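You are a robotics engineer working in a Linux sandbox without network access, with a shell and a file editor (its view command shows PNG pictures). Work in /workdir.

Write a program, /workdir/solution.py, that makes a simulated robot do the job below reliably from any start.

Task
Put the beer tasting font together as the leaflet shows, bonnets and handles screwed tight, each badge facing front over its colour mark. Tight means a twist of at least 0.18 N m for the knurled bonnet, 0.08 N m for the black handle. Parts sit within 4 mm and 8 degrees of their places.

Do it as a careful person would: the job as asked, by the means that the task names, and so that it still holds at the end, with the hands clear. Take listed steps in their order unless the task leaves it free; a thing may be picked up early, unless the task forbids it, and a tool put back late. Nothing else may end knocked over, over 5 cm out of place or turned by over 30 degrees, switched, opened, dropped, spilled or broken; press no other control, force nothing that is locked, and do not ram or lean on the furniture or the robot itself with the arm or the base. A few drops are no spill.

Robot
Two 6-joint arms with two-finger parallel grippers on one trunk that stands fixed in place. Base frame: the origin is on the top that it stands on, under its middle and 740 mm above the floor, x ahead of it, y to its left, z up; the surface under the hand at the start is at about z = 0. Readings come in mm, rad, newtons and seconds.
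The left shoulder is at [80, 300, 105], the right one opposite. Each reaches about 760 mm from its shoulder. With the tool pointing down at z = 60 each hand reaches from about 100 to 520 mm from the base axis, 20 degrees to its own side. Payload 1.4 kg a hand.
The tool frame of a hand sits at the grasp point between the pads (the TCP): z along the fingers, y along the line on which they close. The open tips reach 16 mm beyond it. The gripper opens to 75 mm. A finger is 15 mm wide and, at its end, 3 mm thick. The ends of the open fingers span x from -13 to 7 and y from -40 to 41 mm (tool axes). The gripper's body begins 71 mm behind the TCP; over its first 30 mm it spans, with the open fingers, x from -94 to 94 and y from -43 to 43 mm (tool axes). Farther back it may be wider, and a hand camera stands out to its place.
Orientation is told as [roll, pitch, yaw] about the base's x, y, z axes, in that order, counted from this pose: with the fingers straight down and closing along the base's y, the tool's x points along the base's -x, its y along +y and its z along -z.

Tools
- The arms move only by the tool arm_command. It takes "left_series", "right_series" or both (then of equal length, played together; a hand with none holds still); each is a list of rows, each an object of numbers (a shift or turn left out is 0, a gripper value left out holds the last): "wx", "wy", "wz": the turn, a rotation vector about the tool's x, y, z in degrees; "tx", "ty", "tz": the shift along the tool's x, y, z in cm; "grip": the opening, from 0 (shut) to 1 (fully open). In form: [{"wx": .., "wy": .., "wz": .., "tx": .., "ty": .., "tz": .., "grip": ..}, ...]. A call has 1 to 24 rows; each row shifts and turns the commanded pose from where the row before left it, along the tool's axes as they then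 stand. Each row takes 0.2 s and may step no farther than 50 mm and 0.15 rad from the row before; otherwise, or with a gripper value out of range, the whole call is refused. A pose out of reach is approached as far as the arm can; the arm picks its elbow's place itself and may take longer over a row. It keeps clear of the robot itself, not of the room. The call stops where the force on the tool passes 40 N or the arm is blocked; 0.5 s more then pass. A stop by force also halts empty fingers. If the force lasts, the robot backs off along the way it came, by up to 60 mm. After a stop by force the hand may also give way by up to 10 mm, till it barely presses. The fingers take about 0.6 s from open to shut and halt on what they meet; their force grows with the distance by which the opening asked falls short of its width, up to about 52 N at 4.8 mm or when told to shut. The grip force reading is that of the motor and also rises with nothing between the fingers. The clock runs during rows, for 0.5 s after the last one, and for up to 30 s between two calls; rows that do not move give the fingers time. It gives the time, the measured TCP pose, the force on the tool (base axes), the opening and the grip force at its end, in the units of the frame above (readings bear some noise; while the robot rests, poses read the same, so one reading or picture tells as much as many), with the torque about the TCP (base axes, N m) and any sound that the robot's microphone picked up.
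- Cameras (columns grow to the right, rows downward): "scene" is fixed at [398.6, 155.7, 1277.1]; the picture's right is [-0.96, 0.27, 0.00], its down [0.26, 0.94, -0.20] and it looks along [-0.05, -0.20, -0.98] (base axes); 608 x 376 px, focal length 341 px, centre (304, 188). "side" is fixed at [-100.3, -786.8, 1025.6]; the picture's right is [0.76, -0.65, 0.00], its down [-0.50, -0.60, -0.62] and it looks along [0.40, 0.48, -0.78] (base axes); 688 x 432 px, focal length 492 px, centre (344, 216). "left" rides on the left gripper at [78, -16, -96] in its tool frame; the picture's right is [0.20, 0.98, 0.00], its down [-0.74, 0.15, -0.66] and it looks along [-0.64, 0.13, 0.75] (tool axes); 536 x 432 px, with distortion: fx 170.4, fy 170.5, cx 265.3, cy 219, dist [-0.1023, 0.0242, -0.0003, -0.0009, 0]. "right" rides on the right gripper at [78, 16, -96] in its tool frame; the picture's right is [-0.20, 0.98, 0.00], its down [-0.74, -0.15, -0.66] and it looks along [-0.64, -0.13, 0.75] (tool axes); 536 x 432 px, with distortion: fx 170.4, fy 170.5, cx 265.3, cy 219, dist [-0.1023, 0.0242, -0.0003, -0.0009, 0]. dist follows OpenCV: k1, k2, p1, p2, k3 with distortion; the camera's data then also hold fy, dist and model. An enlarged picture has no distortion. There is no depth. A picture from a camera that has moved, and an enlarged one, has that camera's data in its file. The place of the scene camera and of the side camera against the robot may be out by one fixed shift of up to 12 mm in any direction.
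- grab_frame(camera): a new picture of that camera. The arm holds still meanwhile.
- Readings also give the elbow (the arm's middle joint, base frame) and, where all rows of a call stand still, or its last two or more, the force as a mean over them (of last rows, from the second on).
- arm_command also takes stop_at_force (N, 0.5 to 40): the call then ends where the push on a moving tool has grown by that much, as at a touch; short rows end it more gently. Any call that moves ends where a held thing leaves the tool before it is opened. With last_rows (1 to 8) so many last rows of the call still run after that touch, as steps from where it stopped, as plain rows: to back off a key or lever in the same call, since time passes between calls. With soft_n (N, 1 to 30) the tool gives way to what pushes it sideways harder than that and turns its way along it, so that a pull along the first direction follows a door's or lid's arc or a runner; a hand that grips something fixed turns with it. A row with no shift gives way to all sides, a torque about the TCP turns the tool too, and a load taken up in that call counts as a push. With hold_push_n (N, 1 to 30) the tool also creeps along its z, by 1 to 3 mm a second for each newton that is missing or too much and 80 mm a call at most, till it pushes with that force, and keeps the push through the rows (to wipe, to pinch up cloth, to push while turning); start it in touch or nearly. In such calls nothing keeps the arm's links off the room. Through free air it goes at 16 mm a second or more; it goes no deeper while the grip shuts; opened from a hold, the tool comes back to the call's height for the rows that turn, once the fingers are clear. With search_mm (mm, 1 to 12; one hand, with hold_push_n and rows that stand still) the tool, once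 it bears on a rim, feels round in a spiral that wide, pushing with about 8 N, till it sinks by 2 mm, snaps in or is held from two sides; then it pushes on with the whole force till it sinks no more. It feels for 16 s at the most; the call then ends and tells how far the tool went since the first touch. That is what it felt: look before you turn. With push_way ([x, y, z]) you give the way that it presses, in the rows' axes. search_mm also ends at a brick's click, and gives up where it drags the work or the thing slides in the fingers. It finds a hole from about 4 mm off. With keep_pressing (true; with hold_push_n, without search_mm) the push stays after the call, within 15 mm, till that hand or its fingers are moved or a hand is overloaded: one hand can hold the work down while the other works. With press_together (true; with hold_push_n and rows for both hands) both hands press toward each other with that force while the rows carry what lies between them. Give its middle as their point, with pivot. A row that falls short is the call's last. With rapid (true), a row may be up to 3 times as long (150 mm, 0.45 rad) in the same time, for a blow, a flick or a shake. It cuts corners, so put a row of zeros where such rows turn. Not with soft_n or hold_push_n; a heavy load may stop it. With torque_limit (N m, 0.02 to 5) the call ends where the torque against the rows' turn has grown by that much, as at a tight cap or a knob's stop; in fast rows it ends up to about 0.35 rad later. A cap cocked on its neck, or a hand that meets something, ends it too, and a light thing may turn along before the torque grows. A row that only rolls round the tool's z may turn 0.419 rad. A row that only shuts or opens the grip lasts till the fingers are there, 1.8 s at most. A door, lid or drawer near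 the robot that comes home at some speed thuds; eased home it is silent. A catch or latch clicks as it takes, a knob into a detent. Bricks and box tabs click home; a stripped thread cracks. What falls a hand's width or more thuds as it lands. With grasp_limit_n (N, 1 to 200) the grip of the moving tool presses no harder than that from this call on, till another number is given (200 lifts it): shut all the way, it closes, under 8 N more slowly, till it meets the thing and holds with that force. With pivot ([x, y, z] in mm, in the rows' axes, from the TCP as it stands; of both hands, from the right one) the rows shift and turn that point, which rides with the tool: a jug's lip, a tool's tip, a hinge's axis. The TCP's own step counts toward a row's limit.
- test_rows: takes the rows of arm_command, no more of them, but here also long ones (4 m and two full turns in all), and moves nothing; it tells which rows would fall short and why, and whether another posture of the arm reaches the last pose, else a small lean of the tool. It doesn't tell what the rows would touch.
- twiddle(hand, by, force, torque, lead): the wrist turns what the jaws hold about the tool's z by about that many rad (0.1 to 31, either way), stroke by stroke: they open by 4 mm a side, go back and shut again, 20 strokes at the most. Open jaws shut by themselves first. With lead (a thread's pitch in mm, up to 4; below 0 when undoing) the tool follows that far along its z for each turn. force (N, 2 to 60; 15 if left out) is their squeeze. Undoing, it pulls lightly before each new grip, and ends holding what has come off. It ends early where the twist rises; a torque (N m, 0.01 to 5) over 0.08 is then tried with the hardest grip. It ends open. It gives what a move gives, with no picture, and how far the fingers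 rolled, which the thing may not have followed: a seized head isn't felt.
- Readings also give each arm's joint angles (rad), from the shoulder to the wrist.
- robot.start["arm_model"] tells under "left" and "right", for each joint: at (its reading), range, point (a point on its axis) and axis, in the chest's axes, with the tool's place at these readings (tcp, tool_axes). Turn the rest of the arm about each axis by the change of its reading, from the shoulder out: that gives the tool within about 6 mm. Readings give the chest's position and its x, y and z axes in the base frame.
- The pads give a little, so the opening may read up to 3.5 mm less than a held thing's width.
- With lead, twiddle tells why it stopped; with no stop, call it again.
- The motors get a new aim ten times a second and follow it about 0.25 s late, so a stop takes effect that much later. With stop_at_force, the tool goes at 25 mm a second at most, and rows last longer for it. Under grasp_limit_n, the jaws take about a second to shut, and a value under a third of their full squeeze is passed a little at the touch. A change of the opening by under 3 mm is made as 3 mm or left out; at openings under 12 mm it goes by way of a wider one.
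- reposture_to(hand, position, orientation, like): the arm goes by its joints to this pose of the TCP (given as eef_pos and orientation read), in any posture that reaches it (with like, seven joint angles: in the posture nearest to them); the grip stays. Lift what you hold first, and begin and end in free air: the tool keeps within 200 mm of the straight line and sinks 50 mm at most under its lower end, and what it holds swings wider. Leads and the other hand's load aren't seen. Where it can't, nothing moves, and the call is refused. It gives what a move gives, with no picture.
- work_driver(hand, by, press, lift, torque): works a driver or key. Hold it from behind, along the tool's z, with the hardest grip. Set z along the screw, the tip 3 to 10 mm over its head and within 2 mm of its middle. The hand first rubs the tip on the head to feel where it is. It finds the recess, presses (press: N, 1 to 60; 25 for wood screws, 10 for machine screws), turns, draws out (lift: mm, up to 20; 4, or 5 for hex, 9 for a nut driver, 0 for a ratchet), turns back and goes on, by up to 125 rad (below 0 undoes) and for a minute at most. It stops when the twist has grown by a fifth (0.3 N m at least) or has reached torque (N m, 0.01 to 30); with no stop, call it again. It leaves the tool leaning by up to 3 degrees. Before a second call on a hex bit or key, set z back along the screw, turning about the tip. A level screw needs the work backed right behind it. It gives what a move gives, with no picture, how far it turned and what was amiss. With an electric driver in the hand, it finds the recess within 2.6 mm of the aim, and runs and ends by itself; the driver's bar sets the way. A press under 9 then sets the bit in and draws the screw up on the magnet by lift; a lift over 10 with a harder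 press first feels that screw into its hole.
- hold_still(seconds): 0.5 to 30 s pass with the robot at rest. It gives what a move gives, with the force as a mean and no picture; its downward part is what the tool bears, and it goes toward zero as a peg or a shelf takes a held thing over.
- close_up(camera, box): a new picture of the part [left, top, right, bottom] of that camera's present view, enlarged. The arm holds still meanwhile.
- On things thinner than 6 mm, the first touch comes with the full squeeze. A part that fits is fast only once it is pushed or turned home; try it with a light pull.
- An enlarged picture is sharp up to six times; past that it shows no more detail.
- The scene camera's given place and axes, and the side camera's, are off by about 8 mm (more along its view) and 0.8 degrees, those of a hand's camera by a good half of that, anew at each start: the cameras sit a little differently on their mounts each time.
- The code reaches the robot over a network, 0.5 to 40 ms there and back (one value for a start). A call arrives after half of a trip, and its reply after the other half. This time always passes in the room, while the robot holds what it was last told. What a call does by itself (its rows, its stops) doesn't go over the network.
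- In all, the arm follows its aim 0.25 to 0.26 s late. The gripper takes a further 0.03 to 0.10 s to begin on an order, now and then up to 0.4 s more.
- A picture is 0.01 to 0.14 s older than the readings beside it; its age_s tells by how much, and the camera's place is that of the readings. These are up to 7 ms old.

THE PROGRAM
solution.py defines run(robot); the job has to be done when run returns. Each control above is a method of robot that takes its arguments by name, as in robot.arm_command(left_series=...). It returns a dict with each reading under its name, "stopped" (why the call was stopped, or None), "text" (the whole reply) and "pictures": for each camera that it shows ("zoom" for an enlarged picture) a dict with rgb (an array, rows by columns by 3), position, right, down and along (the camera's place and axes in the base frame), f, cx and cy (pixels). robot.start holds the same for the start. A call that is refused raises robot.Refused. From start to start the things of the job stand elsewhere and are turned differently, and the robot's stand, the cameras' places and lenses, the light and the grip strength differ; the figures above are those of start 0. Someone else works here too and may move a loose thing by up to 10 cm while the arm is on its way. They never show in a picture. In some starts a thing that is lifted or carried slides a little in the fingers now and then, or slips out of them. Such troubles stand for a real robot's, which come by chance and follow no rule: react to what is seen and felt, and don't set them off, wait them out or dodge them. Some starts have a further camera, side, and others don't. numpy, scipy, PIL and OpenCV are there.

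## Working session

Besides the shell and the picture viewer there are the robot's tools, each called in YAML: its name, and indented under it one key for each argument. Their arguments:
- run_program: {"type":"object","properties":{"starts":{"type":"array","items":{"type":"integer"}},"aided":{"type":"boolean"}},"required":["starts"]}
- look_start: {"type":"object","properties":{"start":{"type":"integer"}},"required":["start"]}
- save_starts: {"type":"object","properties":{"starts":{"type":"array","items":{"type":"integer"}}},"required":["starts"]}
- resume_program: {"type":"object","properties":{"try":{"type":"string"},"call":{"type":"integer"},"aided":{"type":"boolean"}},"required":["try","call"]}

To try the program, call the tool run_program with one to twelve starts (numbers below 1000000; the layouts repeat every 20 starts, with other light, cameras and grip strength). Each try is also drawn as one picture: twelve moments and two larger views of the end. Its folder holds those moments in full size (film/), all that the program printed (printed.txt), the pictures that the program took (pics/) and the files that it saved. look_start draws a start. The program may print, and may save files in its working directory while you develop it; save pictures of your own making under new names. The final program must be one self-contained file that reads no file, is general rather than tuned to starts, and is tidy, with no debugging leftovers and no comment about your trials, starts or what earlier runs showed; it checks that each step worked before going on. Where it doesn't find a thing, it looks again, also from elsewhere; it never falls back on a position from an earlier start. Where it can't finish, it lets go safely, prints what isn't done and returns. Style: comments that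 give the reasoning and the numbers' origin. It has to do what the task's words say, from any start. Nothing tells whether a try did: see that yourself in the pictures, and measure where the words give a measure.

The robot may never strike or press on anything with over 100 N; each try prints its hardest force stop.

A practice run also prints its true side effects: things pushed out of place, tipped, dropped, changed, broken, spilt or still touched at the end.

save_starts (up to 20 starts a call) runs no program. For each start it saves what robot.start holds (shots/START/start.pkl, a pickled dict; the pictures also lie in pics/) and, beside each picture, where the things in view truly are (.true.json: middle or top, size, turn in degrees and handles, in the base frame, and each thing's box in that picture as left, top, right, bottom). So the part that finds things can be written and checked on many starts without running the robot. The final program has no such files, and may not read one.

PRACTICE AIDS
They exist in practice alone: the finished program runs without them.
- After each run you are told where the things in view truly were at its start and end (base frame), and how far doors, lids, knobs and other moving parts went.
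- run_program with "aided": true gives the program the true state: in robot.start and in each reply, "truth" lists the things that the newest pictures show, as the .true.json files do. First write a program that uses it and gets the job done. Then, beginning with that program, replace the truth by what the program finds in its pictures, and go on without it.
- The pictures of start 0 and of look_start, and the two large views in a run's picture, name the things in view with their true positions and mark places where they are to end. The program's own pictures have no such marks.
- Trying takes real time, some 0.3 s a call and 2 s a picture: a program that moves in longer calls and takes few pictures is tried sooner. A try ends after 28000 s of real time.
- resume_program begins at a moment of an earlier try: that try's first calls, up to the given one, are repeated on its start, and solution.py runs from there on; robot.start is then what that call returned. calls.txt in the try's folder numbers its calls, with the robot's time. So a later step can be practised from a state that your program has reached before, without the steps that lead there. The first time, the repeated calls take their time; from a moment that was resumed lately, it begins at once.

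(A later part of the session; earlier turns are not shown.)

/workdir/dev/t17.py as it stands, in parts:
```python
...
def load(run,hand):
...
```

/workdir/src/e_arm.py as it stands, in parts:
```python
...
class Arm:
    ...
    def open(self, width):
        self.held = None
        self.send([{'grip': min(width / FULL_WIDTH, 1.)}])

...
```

View /tmp/a.png

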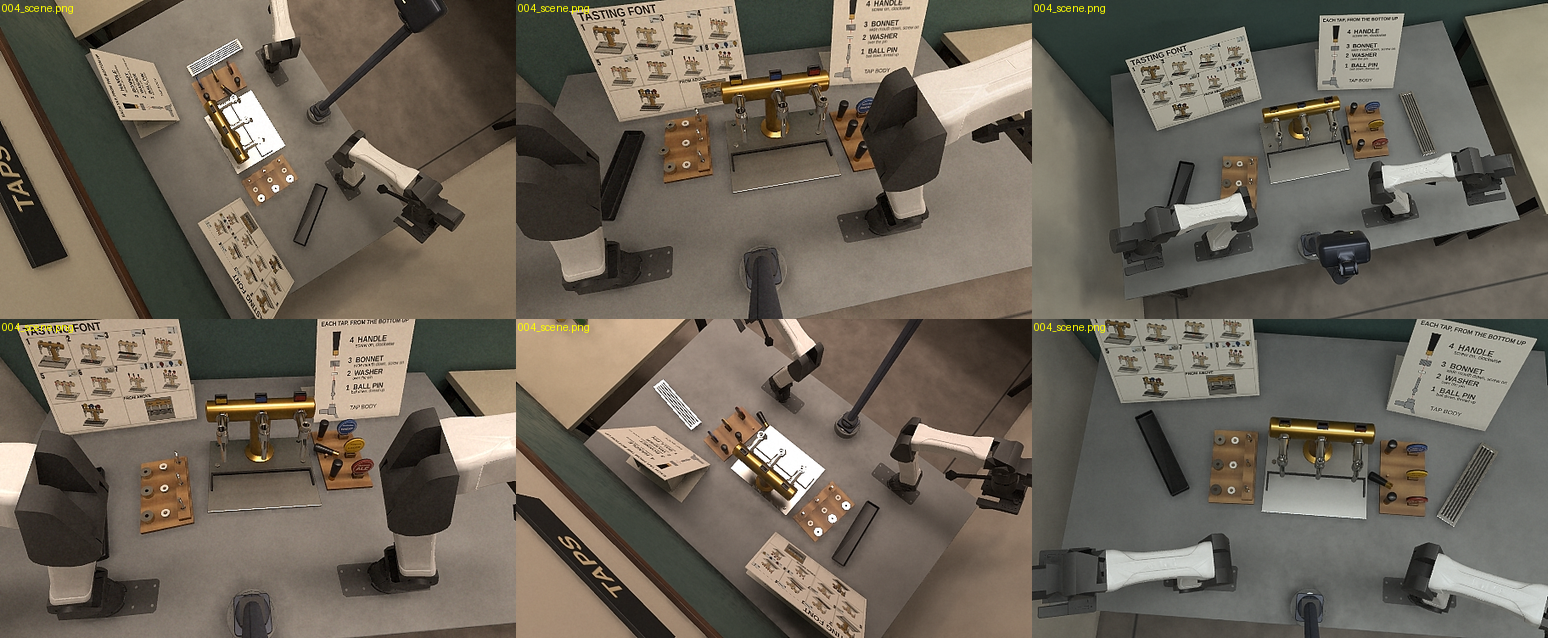

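```bash
cd /workdir; python - <<'EOF'
import pickle
s=pickle.load(open('/workdir/shots/0/start.pkl','rb'));print([j['range'] for j in s['arm_model']['left']['joints']] if 'joints' in s['arm_model']['left'] else s['arm_model']['left'].keys())
EOF
./lg 036_start7 0 110 | cut -c1-900;  ./lg 036_start15 0 110 | cut -c1-900; ./lg 036_start5 0 311 | grep -A3 missing| cut -c1-700
```

```text
dict_keys(['at', 'range', 'point', 'axis', 'slides', 'tcp', 'tool_axes'])
 #1fon.70/319^3 #2fon.40/216^10 #3lea.44/76^130 #4lea.28/40^88 #5boa.58/313 #6boa.71/193 #7tra.55/124 #8gri.66/195^4 #9fon.68/405^38 #10fon.71/431 #11fon.74/437^33 #12fon.72/445^3 #13boa.50/168^8 #14pin.12/7 #15pin.14/13 #16pin.00/0 #17was.00/0 #18was.00/0 #19was.04/3 #20bon.01/1 #21bon.03/4 #22bon.06/9 #23boa.81/139^3 #24han.13/5 #25han.78/82 #26han.87/70 #27bad.65/87 #28bad.66/178 #29bad.73/229
[68] missing ['pin', 'pin', 'pin', 'washer', 'washer', 'washer', 'bonnet', 'bonnet', 'bonnet', 'handle'] #30boa.38/215 #31pin.17/24 #32boa.46/163 #33pin.34/37^4 #34pin.41/31 #35pin.42/28 #36pin.43/25 #37boa.39/61 #38pin.37/34 #39pin.29/30 #40pin.40/49^2 #41pin.37/32 #42fon.70/337 #43pin.31/23 #44pin.48/35 #45pin.41/25 #46pin.37/22 #47boa.40/72 #48pin.32/22 #49pin.41/34^4 #50pin.39/40
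 #1fon.78/362^5 #2fon.84/166^4 #3lea.57/70^29 #4lea.51/81^16 #5boa.92/472^2 #6boa.90/297^8 #7tra.81/189^4 #8gri.92/272^4 #9fon.69/420^6 #10fon.73/454 #11fon.73/427^18 #12fon.74/454 #13boa.54/213 #14pin.34/18 #15pin.21/24 #16pin.30/32 #17was.12/7 #18was.14/13 #19was.18/15 #20bon.05/4 #21bon.17/24 #22bon.19/26 #23boa.77/121^4 #24han.78/30 #25han.04/4 #26han.76/83 #27bad.70/66 #28bad.68/178 #29bad.75/232
[68] missing ['pin', 'pin', 'pin', 'washer', 'washer', 'washer', 'bonnet', 'bonnet', 'bonnet', 'handle'] #30boa.42/248 #31pin.71/104^5
[73] found pin [308.6 183.71 42.77] [-0. -0.01 1. ] #32boa.52/199^3 #33pin.71/98^2
[76] found pin [386.83 185.41 42.56] [-0. 0. 1.] #34boa.57/165 #35pin.32/54 #36boa.51/169 #37pin.30/18 #38pin.27/20^2 #39pin.71/65
[85] found pin [458.93 186.98 42.54] [-0. 0. 1.] #40boa.58/272 #41was.89/85^4
[88] found washer [310.65 228.79 20.35] [-0.01 -0. 1. ] #42boa.65/264 #43was.90/89^4
[91] found washer [386.3 230.1 20.16] [-0. -0. 1.] #44boa.50/132 #45was.89/85^4
[94] found washer [461.68 231.58 20.05] [-0. -0. 1.] #46boa.68/196 #47bon.85/136^2
[97] found bonnet [312.92 272.3 17.47] [-0. -0. 1.] #48boa.74/204 #49bon.83/103^3
[100] found bonnet [387.46 273.79 17.22] [0. -0. 1.] #50boa.53/100 #51bon.82/103^4
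[103] found bonnet [461.57 275.13 16.98] [0. -0. 1.] #52boa.76/145 #53han.05/8 #54boa.79/150
[70] missing ['pin', 'pin', 'pin', 'washer', 'washer', 'washer', 'bonnet', 'bonnet', 'bonnet', 'handle'] #30boa.38/224^2 #31pin.71/101^7
[75] found pin [325.83 56.87 42.39] [-0.01 0. 1. ] #32boa.49/200^2 #33pin.67/94^4
[78] found pin [405.31 54.57 41.95] [-0.01 0.01 1. ] #34boa.52/132 #35pin.30/45^2 #36boa.57/146 #37pin.34/24 #38pin.67/62
[86] found pin [479.13 52.99 42.77] [-0. 0. 1.] #39boa.44/205 #40was.17/16 #41boa.54/172 #42was.86/59
```

```bash
cd /workdir; ./vf 036_start7 0.7 5 13 1; cp /tmp/a.png /tmp/b.png; ./vf 036_start15 0.7 5 13 53; python - <<'EOF'
from PIL import Image
a,b=Image.open('/tmp/b.png'),Image.open('/tmp/a.png');W=Image.new('RGB',(max(a.width,b.width),a.height+b.height));W.paste(a,(0,0));W.paste(b,(0,a.height));W.save('/tmp/a.png')
import pickle
s=pickle.load(open('/workdir/shots/0/start.pkl','rb'));print(s['arm_model']['left']['range'])
EOF
```

```text
[[-2.58309, 3.01942], [-1.53589, 2.05949], [0.0, 0.0], [0.03491, 3.05433], [-1.53589, 1.53589], [0.03491, 3.10669], [-2.05949, 2.05949]]
```

View /tmp/a.png

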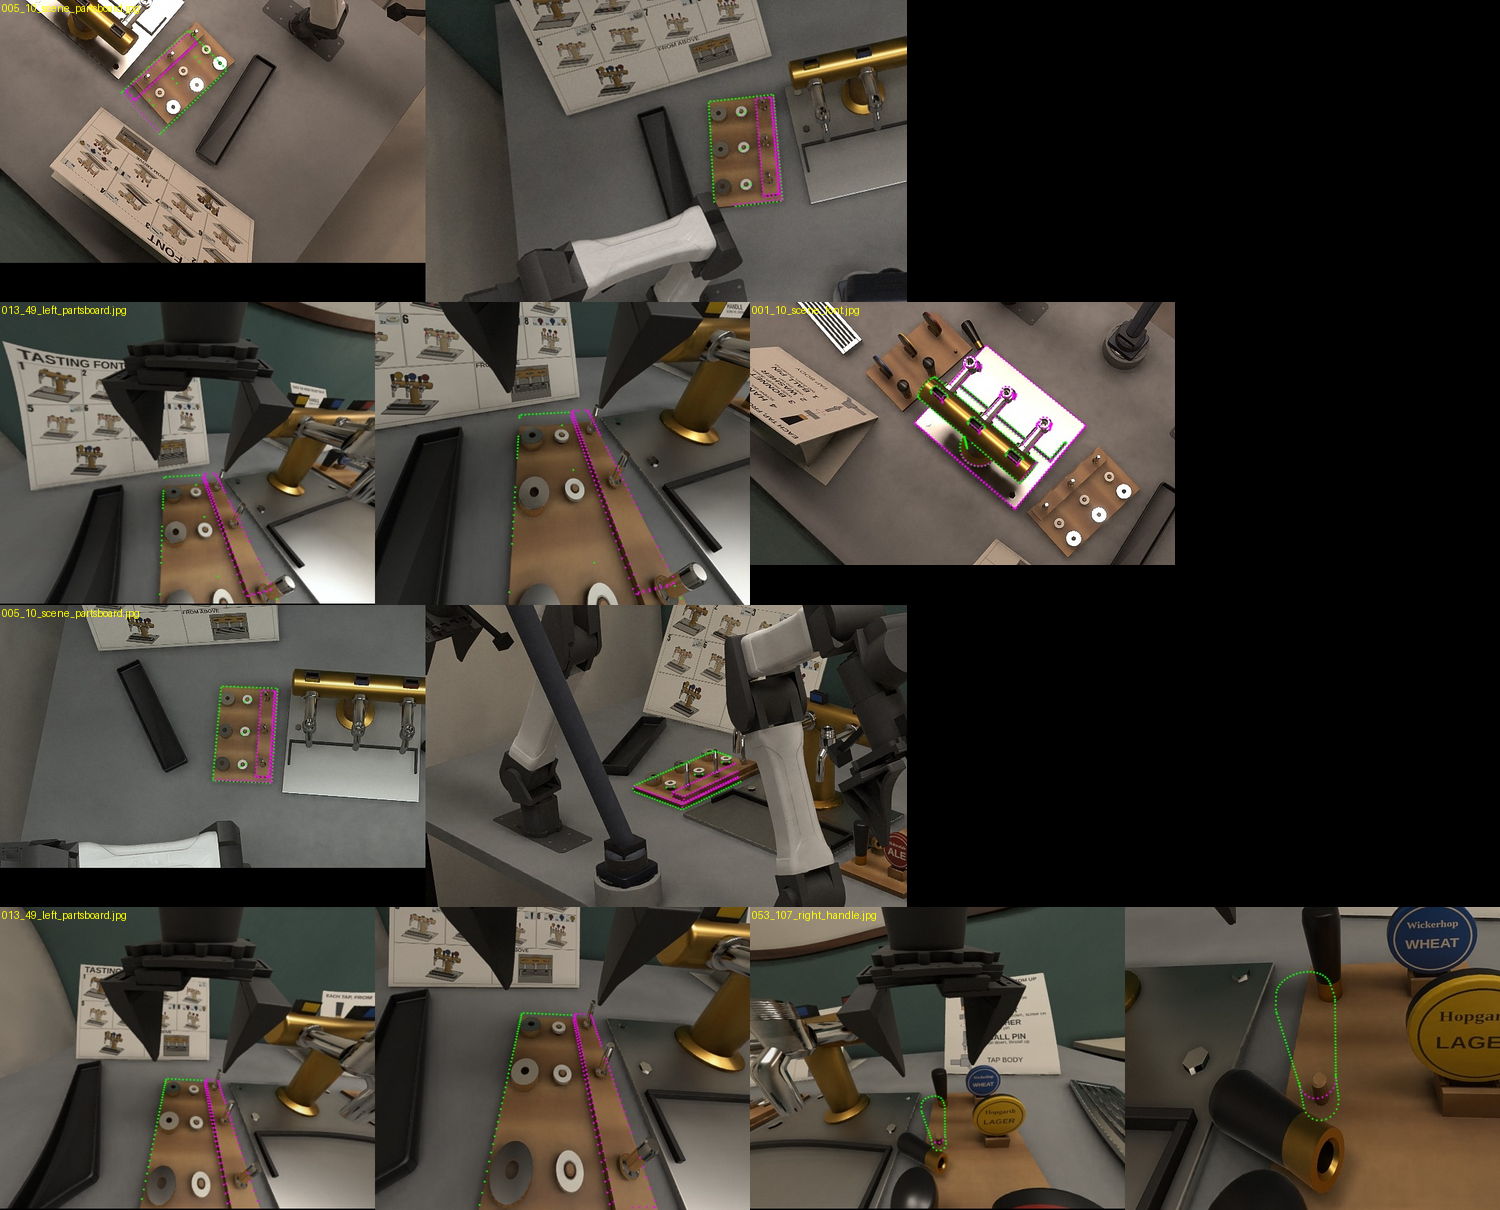

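```bash
cd /workdir; ./vf 036_start15 0.5 14 15 16 17 18 19 20 21 22 11 12; ./lg 036_start15 0 70 -a | grep -E "fit (9|1[0-7]) " | cut -c1-140;  ./lg 036_start7 0 70 -a | grep -E "fit (1|2|5|9|1[0-3]) " | cut -c1-140; grep -h "font \[" runs/036*/log.txt
```

```text
[23] fit 9 left font 0.69 420 x [-6.5 2.42 3.22] [-1.99 0.01 0.31] sd [0.38 0.62 0.48]
[26] fit 10 left font 0.73 454 x [0.51 -1.22 0.16] [-0.05 -0.08 -0.11] sd [0.36 0.43 0.49]
[41] fit 11 right font 0.73 427 x [-14.11 -0.94 -18.15] [-1.38 2.51 1.27] sd [0.37 0.5 0.42]
[44] fit 12 right font 0.74 454 x [0.34 1.02 1.48] [0.02 -0.22 0.26] sd [0.36 0.43 0.48]
[49] fit 13 left parts board 0.54 213 x [0.38 0.88 1.34] [0.07 -0.16 -0.43] sd [0.77 0.17 0.49]
[52] fit 14 left pin 0.34 18 x [-0.61 -0.08 -0.04] [0.05 -0.09 0. ] sd [0.56 0.77 0.84]
[52] fit 15 left pin 0.21 24 x [0.47 0.39 0.06] [-0.05 0.05 0. ] sd [0.8 0.67 0.81]
[52] fit 16 left pin 0.30 32 x [-0.69 -0.83 -0.2 ] [0.2 -0.05 -0.02] sd [1.09 0.62 0.87]
[55] fit 17 left washer 0.12 7 x [-0.15 0.36 -0. ] [-0.02 0. -0. ] sd [0.3 0.4 0.74]
[10] fit 1 scene font 0.70 319 x [-3.1 -0.88 -1.34] [0.12 0.51 -1.73] sd [1.22 1.04 5.12]
[10] fit 2 side font 0.40 216 x [10.37 -7.29 7.29] [0.1 0.19 0.12] sd [3.6 1.36 7.08]
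[10] fit 5 scene parts board 0.58 313 x [-0.53 -0.44 0.15] [0. -0.01 -1.37] sd [1.11 0.6 1.86]
[23] fit 9 left font 0.68 405 x [37.56 -0.99 -6.73] [1.8 -0.55 -0.33] sd [0.36 0.65 0.53]
[26] fit 10 left font 0.71 431 x [-1.03 -0.96 0.97] [-0.01 0.01 -0.27] sd [0.34 0.48 0.5 ]
[41] fit 11 right font 0.74 437 x [32.59 -2.36 10.45] [2.17 -0.55 -1.65] sd [0.44 0.62 0.52]
[44] fit 12 right font 0.72 445 x [-0.03 2.55 -0.52] [0.12 -0.06 0.13] sd [0.36 0.43 0.47]
[49] fit 13 left parts board 0.50 168 x [0.2 -7.89 2.92] [-0.61 -0.11 -0.26] sd [0.38 0.27 0.67]
[78] ('yellow', 'blue', 'red') font [ 447.45 -146.63]
[100] ('yellow', 'blue', 'red') font [ 460.06 -137.97]
[95] ('yellow', 'blue', 'red') font [ 426.87 -141.25]
[89] ('yellow', 'blue', 'red') font [335.1  -92.16]
[122] ('yellow', 'blue', 'red') font [ 467.63 -143.12]
[87] ('yellow', 'blue', 'red') font [441.9  -43.01]
[147] ('yellow', 'blue', 'red') font [ 409.26 -161.98]
```

View /tmp/a.png

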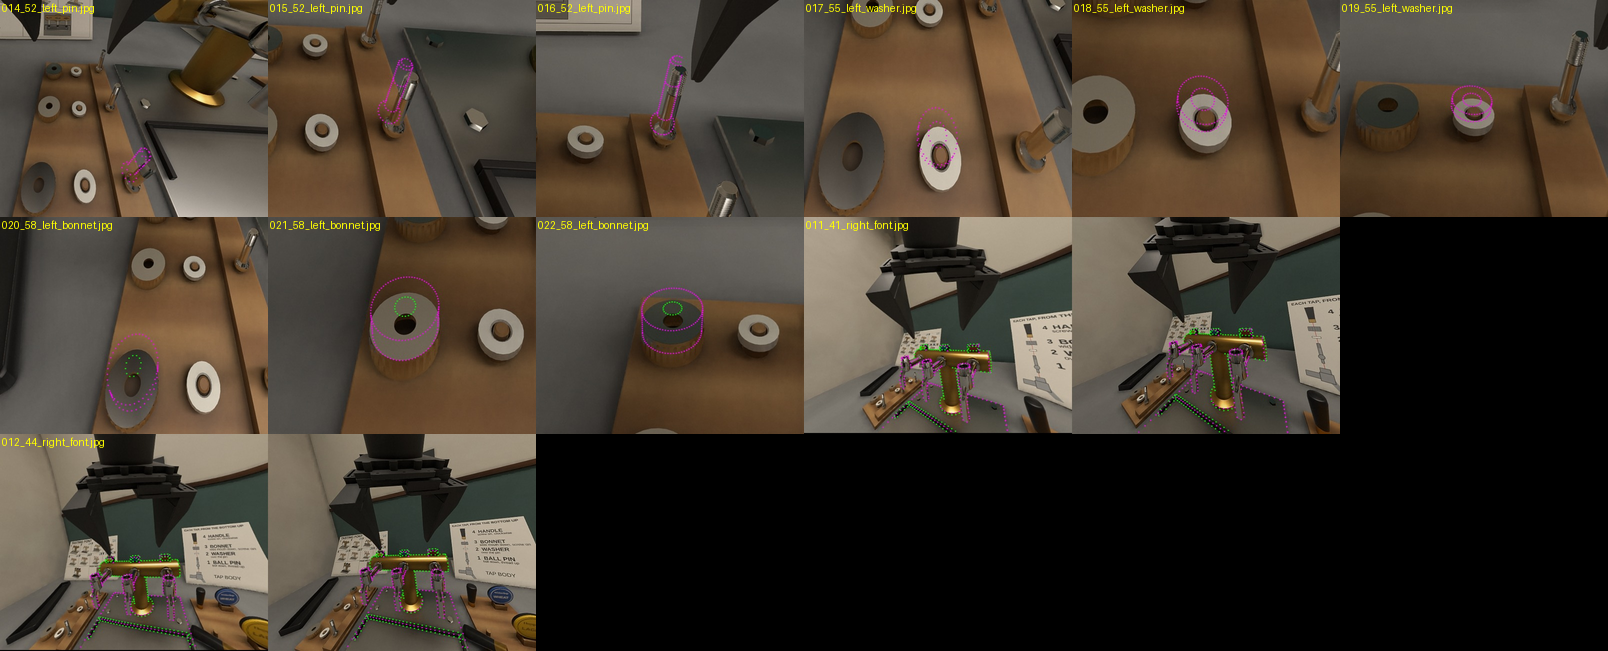

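```bash
cd /workdir; ./lg 036_start15 105 300 | cut -c1-700; ./lg 036_start17 120 400 -q | cut -c1-330; ./lg 036_start18 87 400 -q | cut -c1-330;
```

```text
 #52boa.76/145 #53han.05/8 #54boa.79/150 #55han.23/30 #56han.28/32 #57han.22/17 #58han.21/25 #59boa.81/157 #60han.26/29 #61han.27/31 #62han.17/15 #63han.25/22 #64boa.39/45 #65han.17/12 #66han.20/24 #67han.20/23 #68han.07/5 #69boa.38/40 #70han.22/20 #71han.05/4 #72han.09/11 #73han.24/23 #74boa.46/147 #75han.14/25 #76han.13/15 #77han.14/14 #78han.25/30^2 #79han.07/8 #80han.04/4 #81han.10/11 #82han.11/16 #83boa.62/98 #84han.18/32 #85han.13/21 #86han.15/27 #87han.13/15 #88fon.68/424 #89han.28/27 #90han.19/32 #91han.13/11 #92han.19/19 #93boa.73/131 #94han.18/29 #95han.36/12 #96han.21/25 #97han.19/25 #98fon.57/189 #99han.13/16 #100han.14/12 #101han.16/12 #102han.24/9 #103fon.70/160 #104han.25/27 #
[266]  steps[0][1](bench)
[266]  check_boards(bench)
[266]  hunt(bench, part)
[266] <run_path>.Failed: the handle is nowhere to be seen ck266 ck267
 #55tra.21/26 #57tra.46/102 r19.2 r19.8 r16.3
[141] TROUBLE the tray does not go in #61tra.39/40^2 #63tra.46/103 #67tra.28/32 #69tra.39/83 r15.2 r16.2 r12.5
[168] TROUBLE the tray does not go in #73tra.38/50 #75tra.48/106 #79tra.23/26 #81tra.39/83 r12.1 r13.2 r9.5
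[197] TROUBLE the tray does not go in #85tra.32/28 #87tra.35/19 #89tra.00/0 #93tra.22/16 #95tra.33/30 #97tra.00/0
[230] TROUBLE the tray does not go in #98tra.44/86 #99tra.80/126^4
[243] found tray [321.72 268.62 11. ] [0. 0. 1.]
[243] carry tray left final 0.2 [1.1 -26.7 25.4 0. 2.8 0. ] #107tra.45/78 #111tra.46/106 #115tra.40/43 #119tra.40/91 r6.2 r4.7 #121tra.50/133^3
[302]  truth narrow drip tray [307.0, -151.0, 19.0] yaw 91.0 tilt 0 [8.0, 30.0]
[302]  truth drip grid [284.0, -538.0, 7.0] yaw 2.0 tilt 0 [0.0, 14.0] c3.3 #128tra.49/170
[316]  truth narrow drip tray [336.0, -151.0, 19.0] yaw 90.0 tilt 0 [8.0, 30.0]
[316]  truth drip grid [284.0, -538.0, 7.0] yaw 2.0 tilt 0 [0.0, 14.0] c0.4 ck316
[316] carry grid right final 0.93 [27. 0. 22.5 0. 3.1 0. ] #133gri.85/285^4
[335] stopped stopped in row 14 (right hand): the held thing left the tool; the commanded pose is now the measured one
[335] TROUBLE the grid slipped out of the fingers
[335] TROUBLE the grid slipped out of the fingers
[345] found grid [308.2 -232.15 7. ] [0. 0. 1.]
[345]  steps[0][1](bench)
[345]  bring(bench, Stop(grid, leaning, 10, leaning[:3, 2]), done)
[345]  carry = next_carry(bench, goal)
[345] <run_path>.Failed: no arm can bring the grid to its place ck345 ck345
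 #37han.49/59
[89] found handle [332.62 -290.35 17.34] [0.28 -0.94 0.21]
[89] ('yellow', 'blue', 'red') font [335.1 -92.16] ck89
[89] carry tray left final 0.24 [5.6 -26.7 24.5 0. 3.1 0. ] #46tra.35/26 #48tra.36/12 #52tra.25/18 #54tra.37/11 r10.0 r7.9 r8.6
[132] TROUBLE the tray does not go in #58tra.37/26 #60tra.49/12 #64tra.28/20 #66tra.29/9 r7.1 r4.6 r5.3
[170] TROUBLE the left arm is stopped on its way
[170] carry tray left final 0.24 [5.6 -26.7 24.5 0. 3.1 0. ] #68tra.40/110 #70tra.34/93
[179] TROUBLE the tray is not where it was #72tra.41/114
[195] found tray [195.89 -61.45 11. ] [0. 0. 1.]
[195]  steps[0][1](bench)
[195]  bring(bench, Stop(tray, outside, 10), done)
[195]  carry = next_carry(bench, goal)
[195] <run_path>.Failed: no arm can bring the tray to its place ck195 ck195
```

```bash
cd /workdir; ./lg 036_start9 147 260 -m | cut -c1-200 | head -42; ./lg 036_start14 160 400 -q | cut -c1-250
```

```text
 #72boa.81/353 #73han.72/117
[147] found handle [329.43 -386.34 47.91] [-0.01 -0. 1. ]
[147] ('yellow', 'blue', 'red') font [409.26 -161.98]
[147] checkpoint 147
[147] carry tray left final 0.2 [1.1 -26.7 25.4 0. 2.8 0. ] #74tra.34/87
[151] TROUBLE the tray is not where it was #75tra.27/54^2 #76tra.80/77^3
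[159] found tray [316.73 334.34 11. ] [0. 0. 1.]
[159] carry tray left final 0.2 [1.1 -26.7 25.4 0. 2.8 0. ] #77tra.34/86^2
[162] TROUBLE the tray is not where it was #78tra.42/69^3 #79tra.81/78^3
[170] found tray [316.69 334.37 11. ] [0. 0. 1.]
[170] carry tray left final 0.2 [1.1 -26.7 25.4 0. 2.8 0. ] #80tra.34/88^2
[173] TROUBLE the tray is not where it was #81tra.42/67^3 #82tra.80/78^3
[181] found tray [316.66 334.33 11. ] [0. 0. 1.]
[181] carry tray left final 0.2 [1.1 -26.7 25.4 0. 2.8 0. ] #83tra.34/87^2
[184] TROUBLE the tray is not where it was #84tra.42/68^3 #85tra.80/77^3
[192] found tray [316.68 334.28 11. ] [0. 0. 1.]
[192] carry tray left final 0.2 [1.1 -26.7 25.4 0. 2.8 0. ] #86tra.33/83^2
[195] TROUBLE the tray is not where it was #87tra.40/64^2 #88tra.80/77^3
[203] found tray [316.69 334.29 11. ] [0. 0. 1.]
[203] carry tray left final 0.2 [1.1 -26.7 25.4 0. 2.8 0. ] #89tra.33/83^2
[206] TROUBLE the tray is not where it was #90tra.32/52^2 #91tra.80/77^3
[214] found tray [316.7 334.3 11. ] [0. 0. 1.]
[214] carry tray left final 0.2 [1.1 -26.7 25.4 0. 2.8 0. ] #92tra.32/80^2
[217] TROUBLE the tray is not where it was #93tra.41/64^2 #94tra.81/78^3
[225] found tray [316.68 334.33 11. ] [0. 0. 1.]
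[225] carry tray left final 0.2 [1.1 -26.7 25.4 0. 2.8 0. ] #95tra.36/92^2 #96tra.53/125^2 #97tra.31/132 #98tra.36/55 #99tra.63/97^6 #100fon.21/60 #101tra.79/125 #102fon.71/406 #103tra.24/28
[252] over [0.61 0.06 15.02] #104fon.23/128^2 #105tra.62/98^2 #106fon.72/436 #107tra.17/29
[258] over [0.15 0.46 14.87]
[259] down [0. 0. 0.] [1.11 -1.68 13.93] [0.4, -0.1, 0.3]
[259] rub 13.9
[260] down [0.1 -7. 0. ] [1.63 -8.85 12.45] [-1.4, 5.5, -1.4]

[174]  truth narrow drip tray [336.0, -149.0, 19.0] yaw -90.0 tilt 0 [8.0, 30.0]
[174]  truth drip grid [371.0, -605.0, 7.0] yaw -170.0 tilt 0 [0.0, 14.0] c0.8 ck174
[174] carry grid right final 0.88 [-39.3 0. 23.9 0. 2.7 0. ] #87gri.45/148 #88fon.43/106 #95gri.34/105 #97gri.38/133^2 #101gri.49/139
[235]  truth narrow drip tray [335.0, -149.0, 19.0] yaw -90.0 tilt 0 [8.0, 30.0]
[235]  truth drip grid [321.0, -146.0, 37.0] yaw -85.0 tilt 26 [9.0, 64.0] c3.7
[249] riding None [0.62 0.58 0.29 0.32] [0. 2.14 -0.54 -0. -0. -0.01]
[250]  truth narrow drip tray [335.0, -149.0, 19.0] yaw -90.0 tilt 0 [8.0, 30.0]
[250]  truth drip grid [332.0, -146.0, 36.0] yaw -90.0 tilt 26 [9.0, 64.0] ck250 ck252
```

```bash
cd /workdir; ./vf 036_start9 0.5 74 76 96 97 98 99 101 103; cp /tmp/a.png /tmp/b.png; ./vf 036_start17 0.5 52 53 54 55 57 61 63; python - <<'EOF'
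from PIL import Image
a,b=Image.open('/tmp/b.png'),Image.open('/tmp/a.png');W=Image.new('RGB',(max(a.width,b.width),a.height+b.height));W.paste(a,(0,0));W.paste(b,(0,a.height));W.save('/tmp/a.png')
EOF
./lg 036_start17 95 141 -a | cut -c1-120
```

```text
[95] fit 41 right handle 0.61 61 x [-0.1 -0.05 1.46] [0.1 0.09 0.01] sd [1.84 0.76 0.32]
[95] found handle [324.6 -319.31 20.92] [-0.61 0.79 -0.09]
[95] ('yellow', 'blue', 'red') font [426.87 -141.25]
[95] checkpoint 95
[95] carry tray left final 0.27 [19.1 -26.7 25.4 0. 2.8 0. ]
[100] fit 42 left tray 0.73 138 x [-0.74 0.47 -0.72] [-0.06 0.06 -0.11] sd [2.17 0.27 0.83]
[103] fit 43 left tray 0.36 123 x [0.1 0.36 -0.11] [-0.06 -0.04 0.28] sd [3.38 0.23 0.86]
[106] fit 44 left tray 0.48 153 x [0.38 0.7 -0.58] [-0.13 -0.02 0.19] sd [3.46 0.24 0.49]
[113] fit 45 left tray 0.66 102 x [0.13 0.28 0.59] [0.21 0. -0.28] sd [1.54 0.27 0.36]
[117] fit 46 left font 0.72 163 x [-0.19 -1.31 1.02] [-0.06 -0.12 -0.11] sd [0.34 0.31 0.26]
[117] fit 47 left tray 0.55 85 x [0.08 0.13 -0.13] [0.06 -0.09 -0.09] sd [1.55 0.26 0.4 ]
[118] fit 48 scene font 0.61 81 x [0.02 -0.09 -0. ] [0. -0. 0.] sd [0.6 0.56 0.84]
[118] fit 49 scene tray 0.32 35 x [0.04 0.2 0.17] [-0.04 -0.03 0.02] sd [1.33 0.64 0.75]
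[119] fit 50 side font 0.72 376 x [0. -0.02 -0.21] [-0. -0. 0.] sd [0.67 0.83 0.6 ]
[119] fit 51 side tray 0.48 104 x [-0.27 0.17 0.29] [-0.06 -0.12 0.02] sd [3.58 0.69 0.7 ]
[125] over [1.03 -7.24 19.8 ]
[127] fit 52 left font 0.65 161 x [-0.73 -0.26 -0.47] [-0.01 0. -0.09] sd [0.2 0.4 0.28]
[127] fit 53 left tray 0.59 91 x [0.2 0.21 -0.12] [0.07 -0.17 -0.31] sd [1.55 0.28 0.41]
[128] fit 54 scene font 0.68 106 x [-0.02 -0.16 -0.03] [-0. -0. 0.] sd [0.58 0.55 0.85]
[128] fit 55 scene tray 0.21 26 x [-0.52 -0.01 -0.01] [-0.01 0.01 0. ] sd [2.44 0.67 0.78]
[129] fit 56 side font 0.78 327 x [0.05 0.03 -0.03] [-0. -0. 0.] sd [0.67 0.84 0.64]
[129] fit 57 side tray 0.46 102 x [-0.49 0.2 0.37] [-0.07 -0.09 0.04] sd [3.71 0.7 0.7 ]
[135] over [0.02 -7.53 19.17]
[136] down [0. 0. 0.] [0.02 -7.53 19.17] [-2.1, 5.3, 2.1]
[136] rub 19.2
[137] down [-0. -7. 0.] [0.17 -11.45 19.82] [-2.6, 7.4, 0.7]
[137] rub 19.8
[138] down [0. 7. -0.] [0.99 -8.34 16.54] [4.8, -9.1, 3.8]
[139] down [0. 7. -0.] [-0.16 -7.35 16.27] [6.0, -11.8, 4.1]
[139] rub 16.3
[140] down [-0. -0. 0.] [-2.32 -5.1 18.84] [-3.4, 6.2, 0.4]
[141] TROUBLE the tray does not go in
```

View /tmp/a.png

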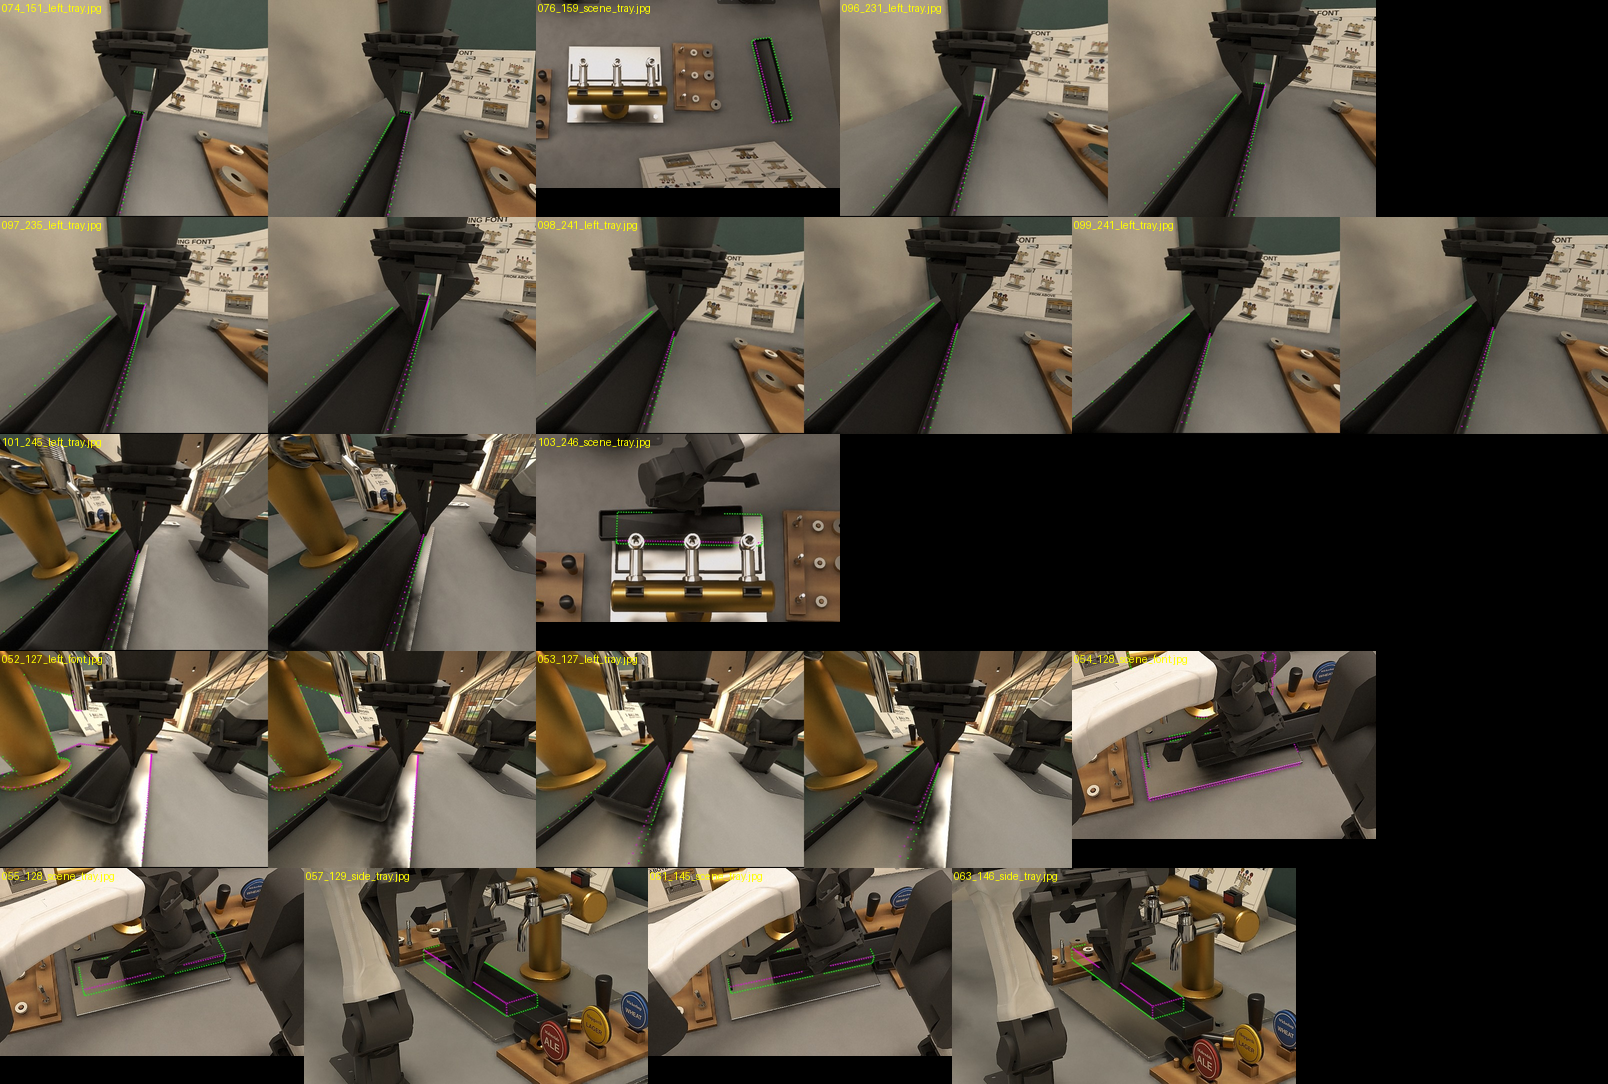

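```bash
cd /workdir; ./v 4 0.55 $(ls runs/036_start17/film/* | tail -3) $(ls runs/036_start18/film/* | sed -n '7p;9p;11p;12p') $(ls runs/036_start14/film/* | tail -1); ls runs/036_start17/film; python - <<'EOF'
import pickle
for run,lo,hi in (('036_start17',331,335),('036_start18',163,170)):
  for n,k,kw,r in pickle.load(open(f'/workdir/runs/{run}/calls.pkl','rb')):
    if lo<=n<=hi and k=='arm_command':
        h='left' if 'left_series' in kw else 'right';print(n,len(kw[h+'_series']),r[h+'_eef_pos'],r[h+'_orientation'],r[h+'_force'],r[h+'_gripper_width'],r['stopped'],r['text'][:0] if n<hi else r['text'][:200])
EOF
./lg 036_start9 0 147 | cut -c1-600 | head -8; ./lg 036_start18 89 135 -m | cut -c1-150 | head -9
```

```text
00_0s.png
01_43s.png
02_78s.png
03_97s.png
04_118s.png
05_158s.png
06_189s.png
07_236s.png
08_277s.png
09_317s.png
10_388s.png
11_426s.png
331 3 [305.4, -549.3, 95.3] [-0.037, -0.014, 0.066] [-4.3, 5.6, -5.4] 55.4 None 
334 24 [320.2, -189.0, 425.1] [-1.381, -1.264, 1.33] [1.8, 1.6, 4.7] 55.4 None 
335 21 [264.1, -86.8, 325.5] [-1.258, -0.981, 1.587] [-0.6, 0.6, -0.9] 0.0 stopped in row 14 (right hand): the held thing left the tool; the commanded pose is now the measured one clock: 416.8
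left_eef_pos: [31.5, 489.3, 289.1]
left_orientation: [0.007, -0.635, 1.731]
left_force: [0.2, -0.6, -0.6]
left_wrist_torque: [0.01, -0.01, 0.03]
left_gripper_width: 26.4
left_grip_force: 
163 1 [167.2, -122.0, 39.9] [-0.032, -0.178, -1.574] [-1.6, 3.9, -0.1] 26.4 None 
164 4 [167.3, -126.6, 70.6] [-0.04, -0.196, -1.574] [-1.6, 3.3, -1.9] 26.4 None 
165 24 [218.9, 289.6, 538.3] [-1.831, -1.191, 1.817] [-0.7, -1.2, 5.8] 26.4 None 
166 24 [225.1, 303.8, 529.8] [-1.749, -1.218, 1.838] [-0.2, -0.1, 1.2] 26.4 None 
167 24 [168.5, 250.8, 401.0] [-0.904, -0.733, 0.857] [0.5, 2.0, 5.4] 26.4 None 
168 8 [169.6, 253.1, 400.5] [-0.907, -0.733, 0.883] [0.3, 1.7, -6.4] 26.4 None 
169 24 [167.5, 252.4, 396.2] [-0.895, -0.719, 0.879] [0.0, 1.3, 4.0] 26.4 None 
170 2 [172.3, 242.9, 408.0] [-0.972, -0.578, 1.019] [0.3, 0.3, 1.0] 26.4 None clock: 242.5
left_eef_pos: [172.3, 242.9, 408.0]
left_orientation: [-0.972, -0.578, 1.019]
left_force: [0.3, 0.3, 1.0]
left_wrist_torque: [0.01, 0.16, 0.1]
left_gripper_width: 26.4
left_grip_force: 0.
 #1fon.64/290^3 #2fon.33/173^11 #3lea.79/78^46 #4lea.91/65^54 #5boa.89/218 #6boa.84/131 #7tra.79/76^4 #8gri.92/126^8 #9fon.42/245^30 #10fon.28/156^2 #11fon.76/429^24 #12fon.74/463^2 #13boa.48/171^5 #14pin.24/18 #15pin.27/30 #16pin.33/44 #17was.11/6 #18was.16/15 #19was.26/22 #20bon.13/5 #21bon.09/11 #22bon.08/12 #23boa.83/196^4 #24han.38/16 #25han.79/83 #26han.69/61 #27bad.64/124 #28bad.65/186 #29bad.73/224
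[70] missing ['pin', 'pin', 'pin', 'washer', 'washer', 'washer', 'bonnet', 'bonnet', 'bonnet', 'handle'] #30boa.42/207^3 #31pin.35/50^3 #32boa.28/97 #33pin.42/39 #34pin.45/37 #35pin.51/63
[81] found pin [324.47 -51.26 22.64] [0.04 -1. -0.05] #36boa.38/169^3 #37pin.32/45^3 #38boa.35/122 #39pin.36/25 #40pin.54/30
[89] found pin [319.3 53.55 43.13] [0. 0. 1.] #41boa.36/98^2 #42pin.28/42^4 #43boa.40/84 #44pin.39/17 #45pin.53/17 #46pin.62/39
[98] found pin [393.28 50.96 43.21] [0.01 0.01 1. ] #47boa.32/172 #48was.20/19 #49boa.48/138 #50was.85/64
[105] found washer [247.76 96.23 20.78] [0. 0.01 1. ] #51boa.40/190 #52was.16/15 #53boa.37/140 #54was.85/59
[112] found washer [400.28 89.18 13.01] [-0. 0.01 1. ] #55boa.45/129 #56was.22/21 #57boa.51/104 #58was.72/26
[119] found washer [324.15 93.44 20.06] [-0. 0. 1.] #59boa.37/134 #60bon.12/20 #61boa.44/161 #62bon.76/78
 #38han.51/51
[89] found handle [332.62 -290.35 17.34] [0.28 -0.94 0.21]
[89] ('yellow', 'blue', 'red') font [335.1 -92.16]
[89] checkpoint 89
[89] carry tray left final 0.24 [5.6 -26.7 24.5 0. 3.1 0. ] #39tra.64/150^2 #40tra.62/169 #41tra.69/186 #42tra.83/125 #43fon.67/154^2 #44tra.85/144 #4
[114] over [-0.44 0.02 16.07] #49fon.73/319 #50tra.67/104 #51fon.82/437 #52tra.25/18 #53fon.51/70 #54tra.37/11
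[124] over [-0.41 -0.49 15.02]
[125] down [0. 0. 0.] [0.29 -0.27 10.98] [0.5, -2.9, -0.4]
[126] down [0. 0. 0.] [0.59 0.08 10.03] [1.4, -3.5, 1.1]
```

View /tmp/a.png

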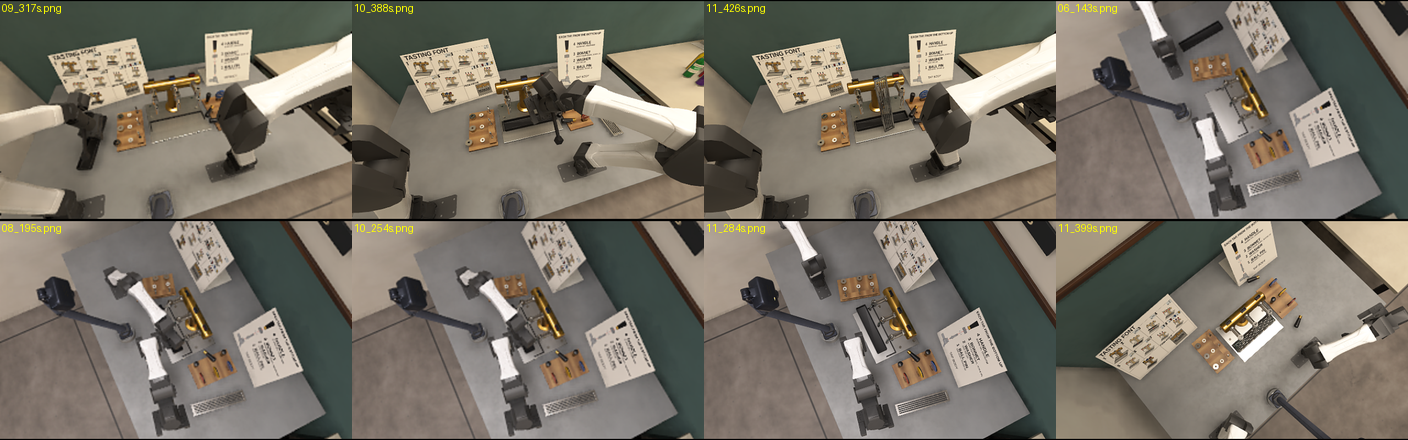

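```bash
cd /workdir; ls; ls dev; wc -l src/*; cat mk
```

```text
__pycache__
dev
lg
mk
par
pics
runs
shots
solution.py
src
start0
v
vf
ba.py
ba4.pkl
base.py
coll.py
e1.py
e10.py
e11.py
e12.py
e13.py
e14.py
e15.py
e16.py
e2.py
e3.py
e4.py
e5.py
e6.py
e7.py
e8.py
e9.py
ed.py
eng.py
fit.py
fix1.pkl
font1.pkl
font2.pkl
font3.pkl
fontm.py
harness.py
lay.py
m0.pkl
mounts.pkl
off.py
p1.py
p2.py
p3.py
p4.py
p5.py
p6.py
pm.py
pre.py
pre2.py
raw.pkl
t1.py
t10.py
t11.py
t12.py
t13.py
t14.py
t15.py
t16.py
t17.py
t18.py
t19.py
t2.py
t20.py
t21.py
t22.py
t23.py
t3.py
t4.py
t5.py
t6.py
t7.py
t8.py
t9.py
util.py
views.pkl
x.py
   181 src/a_geom.py
   451 src/b_vision.py
    86 src/c_models.py
   138 src/d_hand.py
   293 src/e_arm.py
   129 src/f_bench.py
   166 src/g_find.py
   224 src/g_hunt.py
   109 src/h_plan.py
   263 src/i_skills.py
   259 src/j_job.py
  2299 total
#!/bin/sh
cd /workdir; cat src/*.py dev/harness.py "$@" > solution.py; python -m py_compile solution.py
```

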